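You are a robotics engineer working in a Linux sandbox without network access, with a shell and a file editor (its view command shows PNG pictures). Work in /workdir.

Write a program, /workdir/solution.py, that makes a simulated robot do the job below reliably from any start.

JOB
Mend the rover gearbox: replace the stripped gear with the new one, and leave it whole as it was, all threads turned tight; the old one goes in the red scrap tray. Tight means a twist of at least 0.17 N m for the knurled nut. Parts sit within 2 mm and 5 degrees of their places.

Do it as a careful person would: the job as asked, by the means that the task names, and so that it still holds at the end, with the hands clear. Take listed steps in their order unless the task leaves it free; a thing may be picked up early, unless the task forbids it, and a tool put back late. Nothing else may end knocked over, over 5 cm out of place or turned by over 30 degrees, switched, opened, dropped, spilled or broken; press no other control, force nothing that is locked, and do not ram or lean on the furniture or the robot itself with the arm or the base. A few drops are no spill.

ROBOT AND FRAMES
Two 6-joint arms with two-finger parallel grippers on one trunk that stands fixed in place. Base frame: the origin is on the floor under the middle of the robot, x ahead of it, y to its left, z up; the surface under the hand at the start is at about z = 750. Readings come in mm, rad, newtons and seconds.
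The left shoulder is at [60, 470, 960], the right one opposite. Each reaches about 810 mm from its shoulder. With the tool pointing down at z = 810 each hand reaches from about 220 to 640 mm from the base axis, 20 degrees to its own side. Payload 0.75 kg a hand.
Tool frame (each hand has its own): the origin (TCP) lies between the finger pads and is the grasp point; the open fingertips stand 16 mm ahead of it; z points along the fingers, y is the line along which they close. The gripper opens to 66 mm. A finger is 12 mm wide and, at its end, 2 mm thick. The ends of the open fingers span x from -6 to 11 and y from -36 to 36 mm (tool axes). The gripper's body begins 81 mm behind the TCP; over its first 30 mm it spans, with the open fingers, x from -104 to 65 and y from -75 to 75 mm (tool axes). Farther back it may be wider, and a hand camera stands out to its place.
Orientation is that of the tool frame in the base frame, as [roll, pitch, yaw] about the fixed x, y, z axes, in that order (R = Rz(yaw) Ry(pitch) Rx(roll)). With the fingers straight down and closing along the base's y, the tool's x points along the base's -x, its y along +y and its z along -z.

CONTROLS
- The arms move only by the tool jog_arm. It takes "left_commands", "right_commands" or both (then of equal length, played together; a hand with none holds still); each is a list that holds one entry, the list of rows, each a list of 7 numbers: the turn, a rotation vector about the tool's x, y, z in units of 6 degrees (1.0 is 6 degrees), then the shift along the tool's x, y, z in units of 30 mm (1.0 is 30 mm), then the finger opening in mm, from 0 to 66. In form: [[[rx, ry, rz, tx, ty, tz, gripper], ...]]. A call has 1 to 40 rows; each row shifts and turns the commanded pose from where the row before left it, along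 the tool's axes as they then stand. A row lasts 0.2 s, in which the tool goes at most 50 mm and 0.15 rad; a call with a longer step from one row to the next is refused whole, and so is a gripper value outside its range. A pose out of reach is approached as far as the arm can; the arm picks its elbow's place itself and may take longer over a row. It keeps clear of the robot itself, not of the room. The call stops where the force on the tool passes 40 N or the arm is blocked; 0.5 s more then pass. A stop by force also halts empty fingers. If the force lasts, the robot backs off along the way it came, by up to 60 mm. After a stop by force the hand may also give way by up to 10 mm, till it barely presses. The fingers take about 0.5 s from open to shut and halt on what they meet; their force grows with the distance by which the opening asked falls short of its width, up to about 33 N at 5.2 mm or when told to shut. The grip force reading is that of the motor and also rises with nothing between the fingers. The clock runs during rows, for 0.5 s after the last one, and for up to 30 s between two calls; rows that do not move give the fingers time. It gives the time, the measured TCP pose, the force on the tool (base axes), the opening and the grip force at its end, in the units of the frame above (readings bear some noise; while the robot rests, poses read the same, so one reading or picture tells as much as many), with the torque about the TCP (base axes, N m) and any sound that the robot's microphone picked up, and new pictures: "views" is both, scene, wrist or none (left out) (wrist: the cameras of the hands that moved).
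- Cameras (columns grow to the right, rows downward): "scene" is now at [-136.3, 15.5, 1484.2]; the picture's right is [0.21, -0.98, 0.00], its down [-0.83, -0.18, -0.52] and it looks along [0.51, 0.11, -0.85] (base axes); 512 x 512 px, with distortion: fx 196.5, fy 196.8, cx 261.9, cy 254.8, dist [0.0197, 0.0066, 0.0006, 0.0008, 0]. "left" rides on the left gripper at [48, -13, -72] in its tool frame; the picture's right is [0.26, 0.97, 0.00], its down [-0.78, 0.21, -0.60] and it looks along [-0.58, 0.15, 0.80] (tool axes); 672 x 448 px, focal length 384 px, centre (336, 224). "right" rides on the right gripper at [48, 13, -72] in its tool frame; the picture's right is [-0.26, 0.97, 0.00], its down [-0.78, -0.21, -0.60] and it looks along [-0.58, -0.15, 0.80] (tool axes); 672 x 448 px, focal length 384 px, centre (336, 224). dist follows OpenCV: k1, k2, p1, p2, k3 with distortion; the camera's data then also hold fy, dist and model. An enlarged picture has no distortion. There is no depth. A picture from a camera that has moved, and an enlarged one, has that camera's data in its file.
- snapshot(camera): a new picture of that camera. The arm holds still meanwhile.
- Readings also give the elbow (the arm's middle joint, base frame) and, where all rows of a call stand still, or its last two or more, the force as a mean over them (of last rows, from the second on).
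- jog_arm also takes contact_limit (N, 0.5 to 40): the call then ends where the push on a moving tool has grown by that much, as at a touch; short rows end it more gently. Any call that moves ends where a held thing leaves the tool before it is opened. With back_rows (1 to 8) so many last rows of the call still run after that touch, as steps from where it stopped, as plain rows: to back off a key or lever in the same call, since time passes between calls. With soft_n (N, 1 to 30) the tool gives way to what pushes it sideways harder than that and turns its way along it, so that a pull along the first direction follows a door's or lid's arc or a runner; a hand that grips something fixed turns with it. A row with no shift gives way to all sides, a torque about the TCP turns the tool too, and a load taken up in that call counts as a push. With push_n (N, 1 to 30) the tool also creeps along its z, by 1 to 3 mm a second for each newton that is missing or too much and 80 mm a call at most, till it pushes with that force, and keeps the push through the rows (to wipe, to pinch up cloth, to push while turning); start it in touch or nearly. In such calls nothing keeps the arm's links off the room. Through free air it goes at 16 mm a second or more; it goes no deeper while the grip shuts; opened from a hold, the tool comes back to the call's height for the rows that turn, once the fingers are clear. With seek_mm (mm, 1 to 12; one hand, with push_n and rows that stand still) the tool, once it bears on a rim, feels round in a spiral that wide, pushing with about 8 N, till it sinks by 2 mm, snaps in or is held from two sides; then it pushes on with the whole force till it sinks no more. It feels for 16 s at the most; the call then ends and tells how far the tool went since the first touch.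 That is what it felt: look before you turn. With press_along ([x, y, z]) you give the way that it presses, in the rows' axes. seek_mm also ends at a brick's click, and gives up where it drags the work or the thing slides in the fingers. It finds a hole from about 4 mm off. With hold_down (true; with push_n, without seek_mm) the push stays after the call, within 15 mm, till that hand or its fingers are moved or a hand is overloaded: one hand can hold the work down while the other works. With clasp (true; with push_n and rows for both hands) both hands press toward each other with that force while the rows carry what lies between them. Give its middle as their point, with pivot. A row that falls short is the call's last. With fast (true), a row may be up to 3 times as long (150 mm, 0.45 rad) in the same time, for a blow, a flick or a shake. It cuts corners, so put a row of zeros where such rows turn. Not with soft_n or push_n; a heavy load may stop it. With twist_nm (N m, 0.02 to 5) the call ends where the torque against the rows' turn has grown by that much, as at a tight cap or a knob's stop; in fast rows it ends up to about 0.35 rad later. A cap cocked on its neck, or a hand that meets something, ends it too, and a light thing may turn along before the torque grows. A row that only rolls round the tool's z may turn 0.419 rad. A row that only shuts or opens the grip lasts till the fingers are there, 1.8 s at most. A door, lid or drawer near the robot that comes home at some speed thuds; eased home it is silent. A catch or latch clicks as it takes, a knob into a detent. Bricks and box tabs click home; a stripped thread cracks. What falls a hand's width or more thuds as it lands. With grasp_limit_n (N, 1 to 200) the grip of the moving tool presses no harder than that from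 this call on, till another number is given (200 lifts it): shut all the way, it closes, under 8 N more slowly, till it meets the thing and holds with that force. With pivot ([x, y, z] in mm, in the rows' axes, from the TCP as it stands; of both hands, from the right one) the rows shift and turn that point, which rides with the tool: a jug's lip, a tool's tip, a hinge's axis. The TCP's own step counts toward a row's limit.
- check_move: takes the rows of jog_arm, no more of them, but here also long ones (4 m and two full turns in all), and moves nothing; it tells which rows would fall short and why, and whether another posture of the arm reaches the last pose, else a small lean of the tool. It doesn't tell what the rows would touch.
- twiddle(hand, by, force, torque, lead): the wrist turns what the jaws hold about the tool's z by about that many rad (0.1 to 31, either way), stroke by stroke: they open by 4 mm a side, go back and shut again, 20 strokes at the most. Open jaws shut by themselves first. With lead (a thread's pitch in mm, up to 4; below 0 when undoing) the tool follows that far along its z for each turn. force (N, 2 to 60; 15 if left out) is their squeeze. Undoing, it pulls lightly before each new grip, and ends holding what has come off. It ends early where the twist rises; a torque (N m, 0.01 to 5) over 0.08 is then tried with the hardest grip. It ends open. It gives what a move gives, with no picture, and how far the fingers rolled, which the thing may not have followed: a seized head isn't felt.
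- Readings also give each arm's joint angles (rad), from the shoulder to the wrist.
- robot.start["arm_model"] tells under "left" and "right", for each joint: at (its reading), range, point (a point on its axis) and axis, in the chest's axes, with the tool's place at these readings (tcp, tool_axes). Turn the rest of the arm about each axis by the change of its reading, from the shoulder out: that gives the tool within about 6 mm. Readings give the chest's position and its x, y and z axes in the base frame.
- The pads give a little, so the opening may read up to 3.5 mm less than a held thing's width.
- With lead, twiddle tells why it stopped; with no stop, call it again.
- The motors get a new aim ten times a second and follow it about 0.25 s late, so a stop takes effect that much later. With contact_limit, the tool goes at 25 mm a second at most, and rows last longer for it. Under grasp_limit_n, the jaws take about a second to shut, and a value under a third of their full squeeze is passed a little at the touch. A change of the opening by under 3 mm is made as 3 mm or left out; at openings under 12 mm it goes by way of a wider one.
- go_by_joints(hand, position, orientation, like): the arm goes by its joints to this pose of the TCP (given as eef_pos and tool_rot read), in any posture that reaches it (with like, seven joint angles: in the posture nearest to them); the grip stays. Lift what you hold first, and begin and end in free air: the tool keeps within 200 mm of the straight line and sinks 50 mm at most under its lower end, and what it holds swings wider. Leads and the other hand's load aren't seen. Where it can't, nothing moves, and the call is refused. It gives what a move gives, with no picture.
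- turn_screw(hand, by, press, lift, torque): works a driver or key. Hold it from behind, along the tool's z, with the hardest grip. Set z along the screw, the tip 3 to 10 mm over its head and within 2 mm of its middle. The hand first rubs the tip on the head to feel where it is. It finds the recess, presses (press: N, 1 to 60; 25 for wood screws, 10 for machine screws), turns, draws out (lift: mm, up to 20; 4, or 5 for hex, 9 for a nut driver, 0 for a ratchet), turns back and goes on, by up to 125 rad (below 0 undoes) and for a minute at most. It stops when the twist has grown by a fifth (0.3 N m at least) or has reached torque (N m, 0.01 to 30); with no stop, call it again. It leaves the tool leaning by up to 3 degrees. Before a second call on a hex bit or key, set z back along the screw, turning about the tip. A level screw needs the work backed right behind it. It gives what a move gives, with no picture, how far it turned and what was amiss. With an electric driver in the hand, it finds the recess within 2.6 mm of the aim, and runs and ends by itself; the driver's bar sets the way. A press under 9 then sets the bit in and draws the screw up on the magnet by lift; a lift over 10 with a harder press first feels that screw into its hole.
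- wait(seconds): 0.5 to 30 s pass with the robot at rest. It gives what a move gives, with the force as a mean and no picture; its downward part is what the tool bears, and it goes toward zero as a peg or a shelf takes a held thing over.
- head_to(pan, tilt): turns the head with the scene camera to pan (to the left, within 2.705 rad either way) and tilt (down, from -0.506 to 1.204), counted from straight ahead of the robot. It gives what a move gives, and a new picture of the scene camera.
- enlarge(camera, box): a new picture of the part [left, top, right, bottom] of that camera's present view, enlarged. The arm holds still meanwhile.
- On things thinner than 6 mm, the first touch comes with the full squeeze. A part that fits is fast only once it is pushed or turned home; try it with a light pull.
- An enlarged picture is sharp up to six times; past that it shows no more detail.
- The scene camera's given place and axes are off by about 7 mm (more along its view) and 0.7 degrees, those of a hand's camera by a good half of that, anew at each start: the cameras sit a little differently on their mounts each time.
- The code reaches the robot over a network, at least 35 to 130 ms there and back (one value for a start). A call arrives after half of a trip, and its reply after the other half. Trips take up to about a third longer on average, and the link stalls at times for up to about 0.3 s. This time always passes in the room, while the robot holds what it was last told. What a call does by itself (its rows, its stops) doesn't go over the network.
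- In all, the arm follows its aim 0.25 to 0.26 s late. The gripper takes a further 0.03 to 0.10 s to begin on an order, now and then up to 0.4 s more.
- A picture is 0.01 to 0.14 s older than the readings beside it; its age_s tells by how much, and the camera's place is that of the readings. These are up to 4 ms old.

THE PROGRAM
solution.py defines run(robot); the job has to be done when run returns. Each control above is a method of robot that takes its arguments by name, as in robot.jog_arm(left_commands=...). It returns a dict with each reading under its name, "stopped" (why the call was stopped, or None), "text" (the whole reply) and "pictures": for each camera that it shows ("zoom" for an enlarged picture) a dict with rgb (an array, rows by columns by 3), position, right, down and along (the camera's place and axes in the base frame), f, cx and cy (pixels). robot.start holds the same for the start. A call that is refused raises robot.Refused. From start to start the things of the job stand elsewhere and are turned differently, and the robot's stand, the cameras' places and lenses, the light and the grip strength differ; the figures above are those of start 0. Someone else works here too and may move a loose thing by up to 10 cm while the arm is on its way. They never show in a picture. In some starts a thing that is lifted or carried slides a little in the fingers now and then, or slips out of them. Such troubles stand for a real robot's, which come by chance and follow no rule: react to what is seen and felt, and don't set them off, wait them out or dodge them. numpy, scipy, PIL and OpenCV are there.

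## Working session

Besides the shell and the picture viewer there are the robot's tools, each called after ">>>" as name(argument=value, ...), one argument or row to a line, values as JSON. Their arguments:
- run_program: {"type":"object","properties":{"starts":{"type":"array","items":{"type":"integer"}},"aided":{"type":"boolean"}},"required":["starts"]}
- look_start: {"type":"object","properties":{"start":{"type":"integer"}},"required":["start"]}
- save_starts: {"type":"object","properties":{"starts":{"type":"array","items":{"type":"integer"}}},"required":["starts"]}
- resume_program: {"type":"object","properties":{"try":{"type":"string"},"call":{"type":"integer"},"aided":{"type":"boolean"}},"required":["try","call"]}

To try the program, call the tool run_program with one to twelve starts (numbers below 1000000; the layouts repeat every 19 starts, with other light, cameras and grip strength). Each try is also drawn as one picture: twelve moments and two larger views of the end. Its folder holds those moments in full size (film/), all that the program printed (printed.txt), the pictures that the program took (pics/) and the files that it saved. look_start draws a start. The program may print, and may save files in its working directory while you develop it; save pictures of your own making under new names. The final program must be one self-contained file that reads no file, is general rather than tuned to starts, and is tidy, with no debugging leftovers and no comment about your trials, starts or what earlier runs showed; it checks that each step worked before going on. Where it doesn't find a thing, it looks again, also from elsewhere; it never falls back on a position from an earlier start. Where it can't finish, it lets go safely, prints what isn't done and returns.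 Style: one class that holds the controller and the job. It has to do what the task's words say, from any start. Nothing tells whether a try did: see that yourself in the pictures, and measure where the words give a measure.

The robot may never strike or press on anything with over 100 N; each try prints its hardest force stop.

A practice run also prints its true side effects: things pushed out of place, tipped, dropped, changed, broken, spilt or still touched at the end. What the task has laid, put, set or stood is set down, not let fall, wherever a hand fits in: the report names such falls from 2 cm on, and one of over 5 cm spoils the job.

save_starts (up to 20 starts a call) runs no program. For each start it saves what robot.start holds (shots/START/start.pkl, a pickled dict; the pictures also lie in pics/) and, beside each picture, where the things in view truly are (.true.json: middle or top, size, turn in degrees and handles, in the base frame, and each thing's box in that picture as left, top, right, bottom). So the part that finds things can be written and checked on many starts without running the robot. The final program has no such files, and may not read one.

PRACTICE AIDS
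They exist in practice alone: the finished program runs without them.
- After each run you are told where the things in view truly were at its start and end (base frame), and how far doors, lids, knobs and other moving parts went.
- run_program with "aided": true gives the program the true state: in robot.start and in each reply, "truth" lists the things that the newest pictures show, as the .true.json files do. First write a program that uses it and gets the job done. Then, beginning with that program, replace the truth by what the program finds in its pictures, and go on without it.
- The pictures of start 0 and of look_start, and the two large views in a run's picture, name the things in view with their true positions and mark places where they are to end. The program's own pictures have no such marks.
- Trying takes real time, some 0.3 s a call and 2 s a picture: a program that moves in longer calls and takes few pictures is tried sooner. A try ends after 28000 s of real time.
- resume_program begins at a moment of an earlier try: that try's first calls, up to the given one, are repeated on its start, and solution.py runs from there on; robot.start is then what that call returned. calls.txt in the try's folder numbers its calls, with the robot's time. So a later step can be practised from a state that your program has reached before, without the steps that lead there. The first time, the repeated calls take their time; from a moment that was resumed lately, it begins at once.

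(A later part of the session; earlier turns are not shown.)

```bash
cd /workdir && ls . src dev runs && wc -l src/* && cat src/a_geom.py src/b_shapes.py
```

```text
.:
dev
mk.sh
mont.py
pics
runs
shots
solution.py
src
src_old1
start0
tab.py

dev:
_all.py
base0.py
c1.py
c10.py
c11.py
c12.py
c2.py
c3.py
c4.py
c5.py
c6.py
c7.py
c8.py
c9.py
d1.py
e1.py
e2.py
e3.py
e4.py
e5.py
ed.py
exp1.py
fake.py
hook.py
kin.py
lg.sh
lib.py
lm.py
poses1.pkl
poses2.pkl
t1.py
t10.py
t11.py
t12.py
t2.py
t3.py
t4.py
t5.py
t6.py
t7.py
t8.py
t9.py
tr.py
vis0.py
vis1.py
vm.py

runs:
002_start1
003_start0
004_start0
005_start1
005_start4
005_start8
006_start0
006_start11
006_start5
007_start0
008_start0
009_start19
009_start20
009_start21
009_start22
009_start23
009_start24
009_start25
009_start26
009_start27
009_start28
010_start29
010_start30
010_start31
010_start32
010_start33
010_start34
010_start35
010_start36
010_start37
011_start3
012_start17
012_start2
012_start3
012_start7
013_start17
013_start2
013_start3
013_start7
014_start17
014_start2
014_start3
014_start7
015_start3

src:
a_geom.py
b_shapes.py
c_vision.py
d_control.py
e_job.py
  149 src/a_geom.py
  149 src/b_shapes.py
  181 src/c_vision.py
  329 src/d_control.py
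  291 src/e_job.py
 1099 total
"""Mend the rover gearbox: swap the stripped gear for the new one and close the box again.

Lengths are in mm. Places are given in the gearbox's own frame: the origin lies on the table under
the middle of the cover, y runs along the cover from the output gear to the motor, and z is up.
"""
from types import SimpleNamespace

import cv2
import numpy as np
from scipy.linalg import block_diag
from scipy.spatial import ConvexHull
from scipy.spatial.transform import Rotation

# ---------------------------------------------------------------------------------- rigid motions

UP = np.array([0.0, 0.0, 1.0])


def frame(rotation=np.eye(3), place=(0, 0, 0)):
    pose = np.eye(4)
    pose[:3, :3], pose[:3, 3] = rotation, place
    return pose


def rotation_by(vector):
    return cv2.Rodrigues(np.array(vector, float))[0]


def rotation_vector(pose):
    return Rotation.from_matrix(pose[:3, :3]).as_rotvec()


def motion(twist):
    """The pose for a rotation vector followed by a shift, six numbers in all."""
    return frame(rotation_by(twist[:3]), twist[3:])


def twist_of(pose):
    return np.r_[rotation_vector(pose), pose[:3, 3]]


def inverse(pose):
    return frame(pose[:3, :3].T, -pose[:3, :3].T @ pose[:3, 3])


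def apply(pose, points):
    return np.asarray(points, float) @ pose[:3, :3].T + pose[:3, 3]


def shifted(pose, shift):
    return frame(pose[:3, :3], pose[:3, 3] + shift)


def upright(x, y, z=0.0, yaw=0.0):
    return frame(rotation_by(UP * yaw), (x, y, z))


def pointing_down(place, yaw, lean=(0, 0, 0)):
    """A tool pose with the fingers down; at yaw 0 they close along y and the camera looks along x."""
    return frame(rotation_by(lean) @ rotation_by(UP * yaw) @ np.diag([-1.0, 1.0, -1.0]), place)


def yaw_of(pose):
    return np.arctan2(-pose[0, 1], pose[1, 1])


def tilt_of(pose):
    return np.arccos(min(1.0, abs(pose[2, 2])))


def wrapped(angle, period=2 * np.pi):
    return (angle + period / 2) % period - period / 2


def spatial(pose):
    """The matrix that takes a small twist from a frame's own axes to those of its parent."""
    turn, matrix = pose[:3, :3], np.zeros((6, 6))
    matrix[:3, :3] = matrix[3:, 3:] = turn
    matrix[3:, :3] = np.cross(pose[:3, 3], turn.T).T
    return matrix


def moved_doubt(pose, doubt):
    return spatial(pose) @ doubt @ spatial(pose).T


def spread(turn, shift):
    """A covariance of a pose from the deviations of its turns and shifts (one or three of each)."""
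    return np.diag(np.r_[np.ones(3) * turn, np.ones(3) * shift] ** 2)


def from_axes(axes, place):
    """The pose with these x, y and z axes, which may be rounded."""
    return frame(Rotation.from_matrix(np.array(axes, float).T).as_matrix(), place)


# ------------------------------------------------------------------------------------- kinematics

JOINTS = [0, 1, 3, 4, 5, 6]
WRIST_TO_TCP = 199.6
REACH = 605.0
STRAIGHT_ELBOW = 0.45
ROW_UNITS = np.repeat([np.radians(6), 30.0], 3)


def chain_of(model, chest):
    axes = np.array(model["axis"])[JOINTS]
    points = apply(chest, np.array(model["point"])[JOINTS])
    return SimpleNamespace(
        axes=axes / np.linalg.norm(axes, axis=1, keepdims=True) @ chest[:3, :3].T, points=points,
        at=np.array(model["at"])[JOINTS], limits=np.array(model["range"])[JOINTS], shoulder=points[1],
        tool=chest @ from_axes(model["tool_axes"], model["tcp"]))


def forward(chain, joints):
    """The tool's pose in the base frame, and each joint's twist about the base's origin."""
    pose, twists = np.eye(4), np.zeros((6, 6))
    for k, (axis, point) in enumerate(zip(chain.axes, chain.points)):
        twists[:3, k], twists[3:, k] = pose[:3, :3] @ axis, pose[:3, :3] @ point + pose[:3, 3]
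        turn = rotation_by(axis * (joints[k] - chain.at[k]))
        pose = pose @ frame(turn, point - turn @ point)
    twists[3:] = np.cross(twists[3:].T, twists[:3].T).T
    return pose @ chain.tool, twists


def backward(chain, goal):
    """The elbow-up joint angles for a tool pose in the base frame, or None if it is out of reach."""
    ray = goal[:3, 3] - WRIST_TO_TCP * goal[:3, 2] - chain.shoulder
    if np.linalg.norm(ray) > REACH:
        return None
    azimuth = np.arctan2(ray[1], ray[0])
    joints = np.array([azimuth * chain.axes[0, 2], 0.3, 1.3, 0.0, 1.5, 0.0])
    joints[5] = wrapped(yaw_of(goal) - azimuth) * np.sign(chain.axes[5] @ -chain.tool[:3, 2])
    for _ in range(60):
        pose, twists = forward(chain, joints)
        step = np.linalg.solve(twists, twist_of(goal @ inverse(pose)))
        joints = joints + step / max(1.0, np.abs(step).max() / 0.15)
        if np.abs(step).max() < 1e-5:
            inside = (joints > chain.limits[:, 0] + 0.02) & (joints < chain.limits[:, 1] - 0.02)
            return joints if inside.all() else None
    return None


def likeness(postures, others):
    """How alike the arm's unmodelled joint errors are between postures, as their covariance."""
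    apart = 2 * np.sin((np.atleast_2d(postures)[:, None] - others[None]) / 2) / [0.5, 0.4, 0.6, 0.5, 0.6, 3.0]
    return 0.004 ** 2 * np.exp(-0.5 * (apart ** 2).sum(2))


# ----------------------------------------------------------------------------------------- shapes
# An edge point is a row of nine numbers: its place, its tangent, and the change of colour expected
# from the left of the tangent (the inside of an outline that runs anticlockwise) to its right.
# A solid is convex, and is given by the rows (normal, offset) of its faces.

ANY, DARK, LIGHT = (0, 0, 0), (0.58, 0.58, 0.58), (-0.58, -0.58, -0.58)
GREEN, RED = (0.5, -0.8, 0.3), (-0.5, 0.6, 0.6)


def line(start, end, count, cue=ANY):
    start, way = np.array(start, float), np.subtract(end, start)
    along = (np.arange(count)[:, None] + 0.5) / count
    return np.c_[start + way * along, np.tile(np.r_[way / np.linalg.norm(way), cue], (count, 1))]


def circle(y, z, radius, count, cue=ANY, x=0.0):
    angle = (np.arange(count) + 0.5) * 2 * np.pi / count
    cos, sin = np.cos(angle), np.sin(angle)
    return np.c_[x + radius * cos, y + radius * sin, z + 0 * cos, -sin, cos, np.tile(np.r_[0, cue], (count, 1))]


def rectangle(half_x, half_y, z, pitch, cue=ANY, corner=0.0):
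    x, y = half_x - corner, half_y - corner
    sides = [((half_x, -y), (half_x, y)), ((x, half_y), (-x, half_y)),
             ((-half_x, y), (-half_x, -y)), ((-x, -half_y), (x, -half_y))]
    return np.vstack([line((*a, z), (*b, z), int(np.hypot(*np.subtract(a, b)) / pitch), cue) for a, b in sides])


def teeth(count, root, tip, z):
    flanks = np.vstack([line((root, -1.7, z), (tip, -0.3, z), 2), line((tip, 0.3, z), (root, 1.7, z), 2)])
    return np.vstack([moved_edges(upright(0, 0, 0, 2 * np.pi * k / count), flanks) for k in range(count)])


def hull(points):
    return np.unique(ConvexHull(points).equations.round(6), axis=0)


def corners(low, high):
    return np.array([(x, y, z) for x in (low[0], high[0]) for y in (low[1], high[1]) for z in (low[2], high[2])], float)


def block(half_x, half_y, bottom, top):
    return hull(corners((-half_x, -half_y, bottom), (half_x, half_y, top)))


def post(y, radius, bottom, top):
    return hull(np.vstack([circle(y, z, radius, 16)[:, :3] for z in (bottom, top)]))


def moved_edges(pose, edges):
    return np.c_[apply(pose, edges[:, :3]), edges[:, 3:6] @ pose[:3, :3].T, edges[:, 6:]]


def moved_solids(pose, solids, grown=0.0):
    return [solid @ inverse(pose) - (0, 0, 0, grown) for solid in solids]


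def hidden(points, eye, solids):
    """Which of the points a solid hides from the eye."""
    result = np.zeros(len(points), bool)
    for solid in solids:
        outside = points @ solid[:, :3].T + solid[:, 3] + 0.4
        rate = (eye - points) @ solid[:, :3].T + 1e-9
        crossing = -outside / rate
        enters = np.where(rate < 0, crossing, 0).max(1)
        result |= np.where(rate > 0, crossing, 1).min(1) > np.maximum(enters, 0)
    return result


def distance_to(points, solids):
    """A lower bound on each point's distance from the solids."""
    return np.min([(points @ solid[:, :3].T + solid[:, 3]).max(1) for solid in solids], axis=0)


def shape(edges, solids, **more):
    return SimpleNamespace(edges=np.vstack(edges), solids=solids, **more)


def joined(placed):
    """One shape from pairs of a pose and a shape."""
    return shape([moved_edges(pose, part.edges) for pose, part in placed],
                 [solid for pose, part in placed for solid in moved_solids(pose, part.solids)])


STUD_Y, AXLE_Y, IDLER_Y = 72.0, -20.0, 15.0
GEAR_Z, COVER_Z, NUT_Z = 77.0, 89.2, 99.2
TOOTH = 2 * np.pi / 24
PAD_Z = 10.0

HOUSING = shape(
    [rectangle(40.05, 100.15, 1.0, 6, DARK, 10), rectangle(28.1, 84.1, 65.2, 6, ANY, 8), rectangle(28.1, 84.1, 59, 6, ANY, 8),
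     circle(AXLE_Y, 77, 8.2, 20), circle(AXLE_Y, 97, 1.9, 10), circle(IDLER_Y, 95, 1.9, 10)]
    + [circle(y, z, radius, count) for y in (STUD_Y, -STUD_Y) for z, radius, count in ((89.2, 6.2, 16), (106.5, 2.2, 10))],
    [block(40, 100, 0, 5), block(28, 84, 59, 65.2), block(20, 70, 5, 59), post(IDLER_Y, 21, 66, 77),
     post(STUD_Y, 7, 65, 89), post(-STUD_Y, 7, 65, 89)])
TRAY = shape([rectangle(59.7, 49.7, 29.8, 5), rectangle(59.7, 49.7, 0.3, 5, RED)], [block(59.7, 49.7, 0, 29.8)],
             half=(60, 50), height=30.0, period=np.pi)
TRAY_FLOOR = 4.0
TRAY_WALLS = [hull(corners(low, (60, 50, 30)) * (side, side, 1)) for low in ((55, -50, 0), (-60, 45, 0)) for side in (-1, 1)]

# A part is held across its width, with the pads at the height "grip" and its axis at the tool's x = "pad".
# It looks the same after a turn by "period", and meets its pins when it is "entry" above its seat.
COVER = shape(
    [rectangle(26, 84, 10, 4.5, GREEN), rectangle(26, 84, 0.2, 4.5, GREEN), circle(IDLER_Y, 10, 3.45, 12, DARK),
     circle(AXLE_Y, 10, 8.4, 24), circle(STUD_Y, 10, 3.3, 10, DARK), circle(-STUD_Y, 10, 3.3, 10, DARK)],
    [block(26, 84, 0, 10)], half=(26, 84), height=10.0, width=52.0, grip=7.5, pad=3.5, period=2 * np.pi, entry=23.0)
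NUT = shape([circle(0, 14, 11.55, 36), circle(0, 14, 3.28, 14)], [post(0, 12.5, 0, 13.2)],
            height=14.0, width=25.0, grip=8.5, pad=0.0, period=TOOTH, entry=7.5)
HUB = shape([circle(0, 35, 7.45, 28), circle(0, 35, 3.25, 18, DARK)], [])
GEAR = shape([HUB.edges, circle(0, 10, 21.4, 48), teeth(24, 21.5, 25.2, 10)],
             [post(0, 8, 0, 34.4), post(0, 25, 0, 9.5)], height=35.0, width=16.0, grip=27.0, pad=2.5, period=TOOTH, entry=20.0)


def finger_edges(gap):
    """The outline of both fingers as the hand's camera sees it, in the tool frame."""
    edges = []
    for side in (-1, 1):
        far, tip, pad, back, near = (np.array([x, side * (gap / 2 + y), z]) for x, y, z in (
            (-18.13, 4.7, -30), (-1.33, 0, 15.7), (8.34, 0, 16), (8.34, 2.06, 16), (14.67, 15.4, -15)))
        for start, end, count in ((far, tip, 22), (tip, pad, 12), (back, near, 22)):
            edges.append(line(*(start, end)[::-side], count, DARK)[1:-1])
    return np.vstack(edges)


def finger_corners(gap):
    """The corners of each finger and of its carrier, in the tool frame."""
    finger = np.vstack([corners((-1.4, 0, 16), (8.4, 2.1, 16)), corners((-29, 0, -60), (24, 35, -60))])
    carrier = corners((-29, 0, -81), (27, 38, -43))
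    return [(piece + (0, gap / 2, 0)) * (1, side, 1) for side in (-1, 1) for piece in (finger, carrier)]


def hand_points(gap):
    """Points that fill the fingers, the camera and the underside of the gripper's body, in the tool frame."""
    pieces = finger_corners(gap) + [corners((25, -40, -81), (68, 40, -58)), corners((-104, -75, -86), (65, 75, -81))]
    grid = np.mgrid[-100:68:9, -72:73:9, -82:16:8].reshape(3, -1).T
    return np.vstack(pieces + [grid[distance_to(grid, [hull(piece) for piece in pieces]) < 0]])


def holding(form, lean, turn=0.0):
    """A part's pose in the frame of a tool that holds it, leaning about the line along which it closes."""
    tool = upright(0, 0, form.grip, turn) @ pointing_down((0, 0, 0), 0, (0, -lean, 0)) @ frame(place=(-form.pad, 0, -PAD_Z))
    return inverse(tool)


def camera_mount(side):
    axes = [(0.256 * side, 0.9667, 0), (-0.7756, 0.2055 * side, -0.5968), (-0.577, 0.1527 * side, 0.8023)]
    return from_axes(axes, (48.4, -12.7 * side, -72.8))
```

```bash
cd /workdir && cat src/c_vision.py
```

```text
# ----------------------------------------------------------------------------------------- vision


def view_of(picture, screens=()):
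    """A picture made ready for measuring; screens are solids, in the camera's frame, that block the view."""
    rgb = picture["rgb"].astype(np.float32)
    white = np.percentile(rgb[::4, ::4].reshape(-1, 3), 90, axis=0)
    return SimpleNamespace(
        rgb=picture["rgb"], colour=cv2.GaussianBlur(rgb / white, (0, 0), 0.7), screens=list(screens),
        tone=cv2.GaussianBlur(np.sqrt(rgb + 6) * 16, (0, 0), 0.7), f=picture["f"],
        centre=np.array([picture["cx"], picture["cy"]]) - 0.5, size=np.array(rgb.shape[1::-1]),
        camera=from_axes([picture["right"], picture["down"], picture["along"]], picture["position"]))


def project(view, points):
    return points[..., :2] / np.maximum(points[..., 2:], 1) * view.f + view.centre


def sample(image, pixels, border=cv2.BORDER_REPLICATE):
    return cv2.remap(image, pixels.astype(np.float32), None, cv2.INTER_LINEAR, borderMode=border)


def in_sight(view, pose, points, solids=()):
    """Which points of a shape with this pose in the camera's frame can be seen."""
    seen = apply(pose, points)
    pixels = project(view, seen)
    inside = (seen[:, 2] > 20) & (pixels > 4).all(1) & (pixels < view.size - 5).all(1)
    return inside & ~hidden(points, inverse(pose)[:3, 3], solids) & ~hidden(seen, np.zeros(3), view.screens)


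def edge_pixels(view, pose, edges):
    """Where the edge points show, and the outward normals there."""
    pixels = project(view, apply(pose, edges[:, :3]))
    way = project(view, apply(pose, edges[:, :3] + 0.1 * edges[:, 3:6])) - pixels
    return pixels, way[:, ::-1] * (-1, 1) / (np.linalg.norm(way, axis=1, keepdims=True) + 1e-12)


def edge_candidates(view, pixels, normals, cues, reach):
    """The offsets and strengths of the four best steps in colour along each normal."""
    steps = np.arange(-reach - 1, reach + 1.01, 0.5)
    across = pixels[:, None] + steps[:, None] * normals[:, None]
    profile = sum(sample(view.tone, across + k * normals[:, None, ::-1] * (1, -1)) for k in (-1.5, 0, 1.5)) / 3
    slope = (profile[:, 4:] - profile[:, :-4]) / 2
    slope = np.where(cues.any(1)[:, None], np.einsum("ntc,nc->nt", slope, cues), np.linalg.norm(slope, axis=2))
    before, at, after = slope[:, :-2], slope[:, 1:-1], slope[:, 2:]
    strength = np.where((at > before) & (at >= after) & (at > 2), at, 0)
    offset = steps[3:-3] + 0.25 * (before - after) / np.minimum(before - 2 * at + after, -1e-6)
    best = np.argsort(-strength, 1)[:, :4]
    strength = np.take_along_axis(strength, best, 1)
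    return np.take_along_axis(offset, best, 1) * (strength > 0), strength


def fit_edges(view, part, start, expected, doubt):
    """Refine a shape's pose in the camera's frame; doubt is the covariance of the expected pose."""
    pose, stiffness = start, np.linalg.inv(doubt)
    for reach in (8, 5, 3, 2):
        edges = part.edges[in_sight(view, pose, part.edges[:, :3], part.solids)]
        if len(edges) < 8:
            return SimpleNamespace(pose=expected, support=0.0, share=0.0, merit=-np.inf, information=0 * doubt)
        points, rows = edges[:, :3], np.arange(len(edges))
        pixels, normals = edge_pixels(view, pose, edges)
        offsets, strengths = edge_candidates(view, pixels, normals, edges[:, 6:], reach)
        for width in reach * np.array([0.6, 0.45, 0.3, 0.3]):
            seen = apply(pose, points)
            misses = offsets - ((project(view, seen) - pixels) * normals).sum(1)[:, None]
            weights = np.minimum(strengths / 10, 1) / (1 + (misses / width) ** 2) ** 2
            best = weights.argmax(1)
            misses, weights = misses[rows, best], weights[rows, best]
            pull = np.c_[normals, -(normals * seen[:, :2]).sum(1) / seen[:, 2]] * view.f / seen[:, 2:] @ pose[:3, :3]
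            slopes = np.c_[np.cross(points, pull), pull]
            information = slopes.T @ (slopes * weights[:, None])
            strayed = twist_of(inverse(expected) @ pose)
            pose = pose @ motion(np.linalg.solve(information + stiffness, slopes.T @ (weights * misses) - stiffness @ strayed))
    return SimpleNamespace(pose=pose, support=weights.sum(), share=weights.mean(), information=information,
                           merit=weights.sum() - strayed @ stiffness @ strayed / 2)


def scatter(doubt, count):
    return np.random.default_rng(count).multivariate_normal(np.zeros(6), doubt, count, method="eigh")


def best_fit(view, part, expected, doubt, starts=None, tries=8):
    """The best of several fits, begun at the given poses or else at poses round the expected one.
    A gear's teeth are too much alike to begin with, so its hub is fitted first."""
    if starts is None:
        middle, near = expected, doubt
        if part is GEAR:
            hub = best_fit(view, HUB, expected, doubt, tries=tries)
            middle, near = hub.pose, np.linalg.inv(np.linalg.inv(doubt) + hub.information / 10)
        starts = [middle] + [middle @ motion(twist) for twist in scatter(near, tries)]
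    return max((fit_edges(view, part, start, expected, doubt) for start in starts), key=lambda fit: fit.merit)


def search_region(view, image, probes, votes, expected, doubt, keep=5):
    """Poses at which the probes with a positive vote lie on the image's bright parts, and the others off them."""
    twists, lower = scatter(doubt, 3000) * 1.2, np.linalg.inv(doubt)
    for blur, narrowing in ((6, 0.35), (4, 0.2), (2, 0.1), (1, 0.05), (1, 0)):
        turned = probes @ Rotation.from_rotvec(twists[:, :3]).as_matrix().transpose(0, 2, 1) + twists[:, None, 3:]
        values = sample(cv2.GaussianBlur(image, (0, 0), blur), project(view, apply(expected, turned)), cv2.BORDER_CONSTANT)
        scores = values @ votes / np.abs(votes).sum() - 0.001 * ((twists @ lower) * twists).sum(1)
        best = twists[np.argsort(-scores)[:40]]
        twists = np.vstack([best, np.repeat(best, 40, 0) + scatter(doubt, 1600) * narrowing])
    return [expected @ motion(twist) for twist in best[::40 // keep]]


def colouring(view, form):
    """From -1 to 1, how far each pixel has the green of the cover or the red of the tray."""
    red, green, blue = view.colour.transpose(2, 0, 1)
    own, other, least = (green, red, 0.12) if form is COVER else (red, green, 0.3)
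    return np.clip(((own - np.maximum(other, blue)) / (own + 0.1) - least) * 15, -1, 1)


def find_fingers(view, gap, mount, doubt):
    """Fit the fingers' outline, whose place in the picture tells how the camera sits on the hand."""
    edges, expected = finger_edges(gap), inverse(mount)
    pixels, normals = edge_pixels(view, expected, edges)
    rim = np.c_[normals * 1.2, 0 * normals[:, 0]] @ mount[:3, :3].T
    dark = np.clip((0.42 - view.colour.max(2)) * 12, -1, 1)
    probes, votes = np.vstack([edges[:, :3] - rim, edges[:, :3] + rim]), np.repeat([1.0, -1.0], len(edges))
    starts = search_region(view, dark, probes, votes, expected, doubt)
    return best_fit(view, shape([edges], []), expected, doubt, starts)


def search_slab(view, form, expected, doubt, others=()):
    """Likely poses of the cover or the tray, from its colour; other solids may stand on it."""
    (x, y), z = form.half, form.height
    top = np.array([(a, b, z) for a in np.linspace(3 - x, x - 3, int(x / 5)) for b in np.linspace(3 - y, y - 3, int(y / 4.5))])
    probes = np.vstack([top] + [rectangle(x + margin, y + margin, z, 9)[:, :3] for margin in (4, 14)])
    eye = inverse(expected)[:3, 3]
    coloured = hidden(probes + (probes - eye) * 0.5, eye, form.solids) & ~hidden(probes, eye, others)
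    return search_region(view, colouring(view, form) * ~screened(view), probes, np.where(coloured, 1.0, -1.0), expected, doubt)


def screened(view):
    """The pixels that the view's screens cover."""
    columns, rows = np.meshgrid(np.arange(4, view.size[0], 8), np.arange(4, view.size[1], 8))
    rays = np.c_[(np.c_[columns.ravel(), rows.ravel()] - view.centre) / view.f, np.ones(rows.size)] * 500
    covered = hidden(rays, np.zeros(3), view.screens).reshape(rows.shape).astype(np.uint8)
    return cv2.resize(covered, tuple(view.size), interpolation=cv2.INTER_NEAREST) > 0


def plan_view(view, image, height, middle, half, step):
    """The image as it would look from above if all in it lay at this height, and each cell's place."""
    ticks = np.arange(-half, half + step / 2, step)
    places = np.dstack([*np.meshgrid(middle[0] + ticks, middle[1] + ticks, indexing="ij"), np.full((len(ticks),) * 2, height)])
    return sample(image, project(view, apply(inverse(view.camera), places)), cv2.BORDER_CONSTANT), places


def patches(view, form, level, middle, half):
    """Rough poses of the patches that have the colour and about the size of the cover or the tray, best first."""
    plan, places = plan_view(view, colouring(view, form), level + form.height * 0.7, middle, half, 2.0)
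    solid = cv2.morphologyEx((plan > 0).astype(np.uint8), cv2.MORPH_OPEN, np.ones((4, 4)))
    found = []
    for outline in cv2.findContours(solid, cv2.RETR_EXTERNAL, cv2.CHAIN_APPROX_SIMPLE)[0]:
        (x, y), sides, angle = cv2.minAreaRect(places[outline[:, 0, 1], outline[:, 0, 0], :2].astype(np.float32))
        for turn in (0, 1):
            misfit = np.abs(np.log((np.roll(sides, turn) + 1) / 2.1 / form.half)).sum()
            if misfit < 0.9:
                found.append((misfit, upright(x, y, level, np.radians(angle) + turn * np.pi / 2)))
    return [pose for _, pose in sorted(found, key=lambda entry: entry[0])]


def bores(view, form, level, middle, half, count=10):
    """Rough poses of an upright nut or gear: the places that look most like a dark bore in a light face."""
    plan, places = plan_view(view, view.colour.min(2) * ~screened(view), level + form.height, middle, half, 1.0)
    plan = cv2.GaussianBlur(plan, (0, 0), 0.9)
    ring = np.zeros((13, 13), np.uint8)
    cv2.circle(ring, (6, 6), 6, 1)
    contrast = cv2.erode(plan, ring) - cv2.blur(plan, (3, 3))
    peaks = np.argwhere((contrast == cv2.dilate(contrast, np.ones((9, 9)))) & (contrast > 0.06))
    peaks = peaks[np.argsort(-contrast[tuple(peaks.T)])[:count]]
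    return [upright(*places[row, column, :2], level) for row, column in peaks]


def elbow_room(view, middle, half, step):
    """For places on the table, how far it is to the nearest spot that is not bare table."""
    grey = view.colour.mean(2)
    marked = np.abs(cv2.GaussianBlur(grey, (0, 0), 0.6) - cv2.GaussianBlur(grey, (0, 0), 3)) > 0.035
    bare = ~marked & (view.colour.min(2) > 0.6) & (np.ptp(view.colour, axis=2) < 0.12)
    plan, places = plan_view(view, bare.astype(np.float32), 0, middle, half, step)
    return cv2.distanceTransform(np.pad((plan > 0.9).astype(np.uint8), 1), cv2.DIST_L2, 5)[1:-1, 1:-1] * step, places
```

```bash
cd /workdir && cat src/d_control.py
```

```text
# ---------------------------------------------------------------------------------------- the job

OPEN = 66.0
TABLE_Z = 750.0
TRAVEL_Z = 175.0
WORK_AREA = np.array([[200.0, -330.0, TABLE_Z], [200.0, 380.0, TABLE_Z], [620.0, 0.0, TABLE_Z]])
SURVEY_AREA = np.array([[-200.0, -300.0, 0.0], [-200.0, 390.0, 0.0], [130.0, 0.0, 0.0]])
PLATFORM = hull(corners((-300, -700, 0), (180, 700, 835)))
BACK_OFF = np.array([0.0, -0.032, -0.02, 0.0, 0.052, 0.0])
ASIDE = np.array([0.014, 0.0, 0.0, 0.0, 0.0, 0.0])
SLACK = np.array([0.0, -0.021, -0.018, 0.0, 0.006, 0.0])
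STROKE = 2.95
STROKE_LEAD = STROKE / np.pi
NUT_FREE_Z = NUT_Z + 6.0


class GearboxRepair:
    """Controls both arms and does the job.

    A thing that is not where it was thought to be raises LookupError, upon which it is looked for
    and the step is begun again. A step that cannot be done raises RuntimeError.
    """

    def __init__(self, robot):
        self.robot, self.now = robot, dict(robot.start)
        chest = from_axes(self.now["chest axes"], self.now["chest position"])
        self.arms = []
        for name, side in (("left", 1), ("right", -1)):
            arm = SimpleNamespace(
                name=name, side=side, chain=chain_of(self.now["arm_model"][name], chest), grip=OPEN, held=None,
                base=np.eye(4), offsets=np.zeros(6), mount=camera_mount(side), mount_doubt=spread(0.007, 4.5),
                sights=[], postures=np.zeros((0, 6)), ripple=np.zeros((0, 6)), lag=np.zeros(3), skew=np.zeros(3),
                drift=np.zeros(3), parked=False)
            self.take_up_command(arm)
            self.arms.append(arm)
        self.base, self.head = np.eye(4), None
        self.things = [
            SimpleNamespace(name=name, shape=form, seat=seat, pose=seat, state=state) for name, form, seat, state in (
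                ("left nut", NUT, upright(0, STUD_Y, NUT_Z), "seated"), ("right nut", NUT, upright(0, -STUD_Y, NUT_Z), "seated"),
                ("cover", COVER, upright(0, 0, COVER_Z), "seated"), ("old gear", GEAR, upright(0, AXLE_Y, GEAR_Z), "seated"),
                ("new gear", GEAR, upright(0, AXLE_Y, GEAR_Z), "lost"), ("scrap tray", TRAY, None, "lost"))]
        *self.nuts, self.cover, self.old_gear, self.new_gear, self.tray = self.things

    # ------------------------------------------------------------------------- readings and motion

    def call(self, control, **arguments):
        reply = getattr(self.robot, control)(**arguments)
        self.now.update({key: value for key, value in reply.items() if key != "pictures"})
        return reply

    def joints(self, arm):
        return np.array(self.now[arm.name + "_joint angles"])[JOINTS]

    def gap(self, arm):
        return self.now[arm.name + "_finger_gap"]

    def twist(self, arm):
        """The torque with which the hand turns what it holds clockwise, as seen from above."""
        return self.now[arm.name + "_wrist_torque"][2]

    def true_joints(self, arm, joints):
        return joints + arm.offsets + likeness(joints, arm.postures)[0] @ arm.ripple

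    def tool(self, arm):
        """Where the tool truly is, as far as the hand's camera has told."""
        return arm.base @ forward(arm.chain, self.true_joints(arm, self.joints(arm)))[0]

    def joints_for(self, arm, pose):
        """The joint readings at which the tool truly has this pose, or None if it cannot get there."""
        true = backward(arm.chain, inverse(arm.base) @ pose)
        if true is None:
            return None
        joints = 2 * true - self.true_joints(arm, true)
        joints += true - self.true_joints(arm, joints)
        inside = (joints > arm.chain.limits[:, 0] + 0.03) & (joints < arm.chain.limits[:, 1] - 0.03)
        return joints if inside.all() and joints[2] > STRAIGHT_ELBOW else None

    def toward(self, arm, place):
        """The bearing of a place from the arm's shoulder."""
        ray = np.asarray(place)[:2] - apply(arm.base, arm.chain.shoulder)[:2]
        return np.arctan2(ray[1], ray[0])

    def reaching(self, arm, pose):
        """The joint readings for a pose, leaning about the pads as far as the arm needs to get there."""
        pads = frame(place=apply(pose, (0, 0, PAD_Z)))
        bearing = self.toward(arm, pads[:3, 3])
        for lean in np.arange(0, 0.8, 0.004):
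            leaning = frame(rotation_by(lean * np.array([np.sin(bearing), -np.cos(bearing), 0])))
            joints = self.joints_for(arm, pads @ leaning @ inverse(pads) @ pose)
            if joints is not None:
                return joints
        raise RuntimeError(f"the {arm.name} hand cannot reach {pose[:3, 3].round()}")

    def take_up_command(self, arm):
        """Go on from the measured pose, after the robot has ended a move by itself."""
        arm.goal = self.joints(arm)
        arm.command = forward(arm.chain, arm.goal)[0]

    def rows_to(self, arm, joints, step=35.0):
        """Rows that take the tool along a straight line to the pose of these joint readings."""
        end = forward(arm.chain, joints)[0][:3, 3] + arm.lag
        start, spin = arm.command[:3, 3].copy(), joints - arm.goal
        turn = np.abs(spin[5] - spin[0]) + np.abs(spin[3]) + np.abs(spin[1] + spin[2] + spin[4])
        count = max(1, int(np.ceil(max(np.linalg.norm(end - start) / step, turn / 0.11))))
        rows = []
        for share in np.arange(1, count + 1) / count:
            facing = rotation_by(arm.skew) @ forward(arm.chain, arm.goal + share * spin)[0][:3, :3]
            pose = frame(facing, start + share * (end - start))
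            rows.append([*(twist_of(inverse(arm.command) @ pose) / ROW_UNITS).tolist(), arm.grip])
            arm.command = pose
        arm.goal = joints
        return rows

    def roll_of(self, arm, joints):
        """The wrist's angle about the tool's z, which is clockwise as seen from above."""
        return joints[5] * np.sign(arm.chain.axes[5] @ arm.chain.tool[:3, 2])

    def roll_rows(self, arm, roll, step=0.41):
        """Rows that turn the wrist alone until it stands at this angle."""
        turn = roll - self.roll_of(arm, arm.goal)
        count = int(abs(turn) / step) + 1
        arm.goal, arm.command = np.r_[arm.goal[:5], self.roll_of(arm, np.full(6, roll))], arm.command @ upright(0, 0, 0, turn)
        return [[0.0, 0.0, float(turn / count / ROW_UNITS[2]), 0.0, 0.0, 0.0, arm.grip]] * count

    def nudge_rows(self, arm, shift):
        shift = shift @ arm.base[:3, :3]
        arm.command = shifted(arm.command, shift)
        return [[0.0, 0.0, 0.0, *(shift @ arm.command[:3, :3] / ROW_UNITS[3:]).tolist(), arm.grip]]

    def grip_rows(self, arm, opening, count=2):
        arm.grip = float(opening)
        return [[0.0] * 6 + [arm.grip]] * count

    def jog(self, arm, rows, **options):
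        """Play rows, and tell whether all of them were played."""
        arm.parked = False
        for first in range(0, len(rows), 40):
            reply = self.call("jog_arm", **{arm.name + "_commands": [rows[first:first + 40]]}, **options)
            cut_short = reply["stopped"] or any("out of reach" in key for key in reply)
            if cut_short:
                self.take_up_command(arm)
                break
        if arm.held and self.gap(arm) < arm.held.shape.width - 6:
            self.lose(arm)
        return not cut_short

    def lose(self, arm):
        part, arm.held = arm.held, None
        part.state, part.pose = "lost", upright(*self.tool(arm)[:2, 3])
        raise LookupError(f"the {part.name} slipped from the fingers")

    def move(self, arm, *poses, step=35.0):
        return self.jog(arm, [row for pose in poses for row in self.rows_to(arm, self.reaching(arm, pose), step)])

    def lift(self, arm, height, step=7.0):
        """Rise straight up from where the tool is, and tell how far it got. The command first takes up the joints' slack."""
        tool = self.tool(arm)
        joints = [self.reaching(arm, shifted(tool, UP * rise)) + SLACK for rise in (0, height)]
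        self.jog(arm, self.rows_to(arm, joints[0]) + self.rows_to(arm, joints[1], step))
        return self.tool(arm)[2, 3] - tool[2, 3]

    def travel(self, arm, pose):
        """Go to a pose by way of the travelling height, unless it is straight above or below."""
        ends = self.tool(arm), pose
        far = np.linalg.norm((ends[0] - pose)[:2, 3]) > 15 or abs(wrapped(yaw_of(ends[0]) - yaw_of(pose))) > 0.4
        way = [shifted(end, UP * (TRAVEL_Z - end[2, 3])) for end in ends if far and end[2, 3] < TRAVEL_Z - 5]
        for _ in range(3):
            if self.move(arm, *way, pose):
                return
            way = [shifted(self.tool(arm), UP * 30)] + way[-1:]
        raise RuntimeError(f"the {arm.name} arm is blocked")

    def approach(self, arm, pose, within=0.5, tries=5):
        """Come down on a pose. Friction makes the joints trail their command, so they always arrive
        from the same side, and what they still miss by is added to the command for the next try."""
        joints = self.reaching(arm, pose)
        pose = arm.base @ forward(arm.chain, self.true_joints(arm, joints))[0]
        for _ in range(tries):
            rows = [row for detour in (BACK_OFF, BACK_OFF + ASIDE, BACK_OFF) for row in self.rows_to(arm, joints + detour)]
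            self.jog(arm, rows + self.rows_to(arm, joints, 11))
            tool = self.tool(arm)
            miss, skew = pose[:3, 3] - tool[:3, 3], rotation_vector(pose @ inverse(tool))
            askew = np.linalg.norm(skew) > 0.012 + 0.004 * within
            arm.lag = np.clip(arm.lag + miss @ arm.base[:3, :3], -20, 20)
            arm.skew = np.clip(arm.skew + askew * skew @ arm.base[:3, :3], -0.03, 0.03)
            if np.hypot(*miss[:2]) < within and abs(miss[2]) < within + 0.7 and not askew:
                arm.lag[:2] -= (miss @ arm.base[:3, :3])[:2]
                return True
        return False

    def lower(self, arm, pose, beyond=3.0, lead=4.0):
        """Lower the tool towards a pose until something stops it, and tell how far above the pose that is.
        The command never leads the tool by more than a few millimetres, which keeps the push light."""
        left = self.tool(arm)[2, 3] - pose[2, 3]
        while True:
            aim = max(left - lead, -beyond)
            self.move(arm, shifted(pose, UP * aim), step=3)
            before, left = left, self.tool(arm)[2, 3] - pose[2, 3]
            if before - left < 0.6 or aim == -beyond:
                return left

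    def park(self, arm):
        """Take a hand aside, out of the other's way and of the head's view."""
        if not arm.parked:
            tool = self.tool(arm)
            if arm.sights and tool[2, 3] < TRAVEL_Z - 5:
                self.move(arm, shifted(tool, UP * (TRAVEL_Z - tool[2, 3])))
            arm.grip = OPEN
            arm.parked = self.jog(arm, self.rows_to(arm, backward(arm.chain, pointing_down((280, 420 * arm.side, 1010), 0))))

    def make_way(self, arm):
        self.park(self.arms[arm is self.arms[0]])

    # --------------------------------------------------------------------------------- calibrating

    def gearbox(self, without=None):
        """The housing with the parts that sit in it; gears have play, so their edges are left out."""
        seated = [part for part in self.things if part.state == "seated" and part is not without]
        whole = joined([(np.eye(4), HOUSING)] + [(part.seat, part.shape) for part in seated])
        whole.edges = joined([(np.eye(4), HOUSING)] + [(part.seat, part.shape) for part in seated if part.shape is not GEAR]).edges
        return whole

    def calibrate(self, arm):
        """Fit joint offsets, the arm's place and the camera's mount to all sights of the gearbox."""
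        count = len(arm.sights)
        arm.postures = np.array([sight.joints for sight in arm.sights])
        arm.ripple = np.vstack([arm.ripple, np.zeros((count - len(arm.ripple), 6))])
        doubt = block_diag(np.eye(6) * 0.04 ** 2, np.eye(3) * 9.0 ** 2, arm.mount_doubt,
                           np.kron(likeness(arm.postures, arm.postures) + np.eye(count) * 0.0008 ** 2, np.eye(6)))
        noise = block_diag(*[sight.noise for sight in arm.sights])
        for _ in range(3):
            slopes, misses = np.zeros((6 * count, len(doubt))), []
            state = np.r_[arm.offsets, arm.base[:3, 3] - self.base[:3, 3], twist_of(inverse(arm.seen_mount) @ arm.mount),
                          (likeness(arm.postures, arm.postures) @ arm.ripple).ravel()]
            for k, sight in enumerate(arm.sights):
                camera, rows = self.camera_slopes(arm, sight.joints)
                slopes[6 * k:6 * k + 6, :15], slopes[6 * k:6 * k + 6, 15 + 6 * k:21 + 6 * k] = rows, rows[:, :6]
                misses.append(twist_of(sight.camera @ inverse(camera)))
            arm.gain = slopes.T @ np.linalg.inv(slopes @ doubt @ slopes.T + noise)
            pull = arm.gain @ (np.ravel(misses) + slopes @ state)
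            state, arm.ripple = doubt @ pull, pull[15:].reshape(count, 6)
            arm.offsets, arm.base, arm.mount = state[:6], shifted(self.base, state[6:9]), arm.seen_mount @ motion(state[9:15])
        arm.gain = arm.gain @ slopes

    def camera_slopes(self, arm, joints):
        """The camera's pose at these readings, and its twist for each of the calibrated numbers."""
        pose, twists = forward(arm.chain, self.true_joints(arm, joints))
        camera = arm.base @ pose @ arm.mount
        return camera, np.c_[spatial(arm.base) @ twists, np.eye(6)[:, 3:], spatial(camera)]

    def camera_doubt(self, arm):
        """Where the camera is expected to be, and the covariance of that."""
        joints = self.joints(arm)
        camera, rows = self.camera_slopes(arm, joints)
        shared = block_diag(np.eye(6) * 0.04 ** 2, np.eye(3) * 9.0 ** 2, arm.mount_doubt)
        doubt = rows @ shared @ rows.T + rows[:, :6] @ rows[:, :6].T * (0.004 ** 2 + 0.0015 ** 2)
        if arm.sights:
            link = np.c_[rows @ shared, rows[:, :6] @ np.kron(likeness(joints, arm.postures), np.eye(6))]
            doubt = doubt - link @ arm.gain @ link.T
        return camera, doubt + spread(0.001, 0.3)

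    def anchor(self, arm, view):
        """Fit the gearbox in a hand's picture and renew the arm's calibration with it."""
        camera, doubt = self.camera_doubt(arm)
        gearbox, starts = self.gearbox(), None
        if len(arm.sights) < 2:
            seat = self.cover.seat
            standing = moved_solids(inverse(seat), self.gearbox(self.cover).solids[len(HOUSING.solids):])
            starts = search_slab(view, COVER, inverse(camera) @ seat, moved_doubt(inverse(seat), doubt), standing)
            starts = [start @ inverse(seat) for start in starts]
        fit = best_fit(view, gearbox, inverse(camera), doubt * 2, starts)
        if fit.support < 30 or fit.share < 0.35:
            return False
        noise = np.linalg.inv(fit.information + np.linalg.inv(spread(0.05, 10))) + spread(0.0008, 0.1)
        arm.sights.append(SimpleNamespace(joints=self.joints(arm), camera=inverse(fit.pose), noise=noise))
        self.calibrate(arm)
        return True

    def measure_mount(self, arm):
        """Find out how the camera sits on the hand, from the fingers as they show against the table."""
        picture = self.robot.start["pictures"][arm.name]
        for place in ((330, 250, 980), (300, 150, 930), (350, 350, 930)):
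            fit = find_fingers(view_of(picture), self.gap(arm), arm.mount, moved_doubt(arm.mount, arm.mount_doubt))
            if fit.share > 0.6:
                arm.seen_mount = arm.mount = inverse(fit.pose)
                information = spatial(arm.mount).T @ fit.information @ spatial(arm.mount)
                arm.mount_doubt = np.linalg.inv(np.linalg.inv(arm.mount_doubt) + information) + spread(0, 0.15)
                return
            self.make_way(arm)
            self.jog(arm, self.rows_to(arm, backward(arm.chain, pointing_down(np.multiply(place, (1, arm.side, 1)), 0))))
            picture = self.call("snapshot", camera=arm.name)["pictures"][arm.name]
        raise RuntimeError(f"the {arm.name} camera does not show the fingers")

    def find_gearbox(self):
        """Find the gearbox with the head; from then on places are given in its frame."""
        whole, seat = self.gearbox(), self.cover.seat
        standing = moved_solids(inverse(seat), self.gearbox(self.cover).solids[len(HOUSING.solids):])
        for pan in (0.0, 0.3, -0.3):
            self.head = view_of(self.call("head_to", pan=pan, tilt=0.95)["pictures"]["scene"])
            wide = self.overview(WORK_AREA * (1, 1 + 2 * abs(pan), 1))
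            for place in patches(wide, COVER, TABLE_Z + COVER_Z, (400, 0), 500):
                doubt, fits = spread((0.015, 0.015, 0.03), (8, 8, 10)), []
                near = self.overview(apply(place, corners((-50, -130, -COVER_Z), (50, 130, 20))))
                for yaw in (0, np.pi):
                    expected = inverse(near.camera) @ place @ upright(0, 0, 0, yaw)
                    starts = [start @ inverse(seat) for start in search_slab(near, COVER, expected, doubt, standing)]
                    fits.append(best_fit(near, whole, expected @ inverse(seat), doubt, starts))
                fit = max(fits, key=lambda each: each.merit)
                if fit.share > 0.38:
                    self.base = inverse(near.camera @ fit.pose)
                    return
        raise RuntimeError("the gearbox was not found")

    def get_bearings(self, arm):
        """Calibrate an arm from two sights of the closed gearbox, taken well above it."""
        self.make_way(arm)
        arm.base = self.base.copy()
        for back in (0, 50, 100, 25, 75):
            for x, y, yaw in ((-10, 90, -1.4), (-60, 70, -0.8)):
                place = np.array([x, y * arm.side, 0]) * (1 + back / 90) + UP * 205
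                pose = pointing_down(place, yaw * arm.side)
                if len(arm.sights) < 2 and self.within_lean(arm, pose, 0.5):
                    self.move(arm, pose)
                    self.look(arm)

    def within_lean(self, arm, pose, lean):
        ray = pose[:3, 3] + UP * WRIST_TO_TCP * np.cos(lean) - apply(arm.base, arm.chain.shoulder)
        return np.hypot(np.hypot(*ray[:2]) - WRIST_TO_TCP * np.sin(lean), ray[2]) < REACH - 10
```

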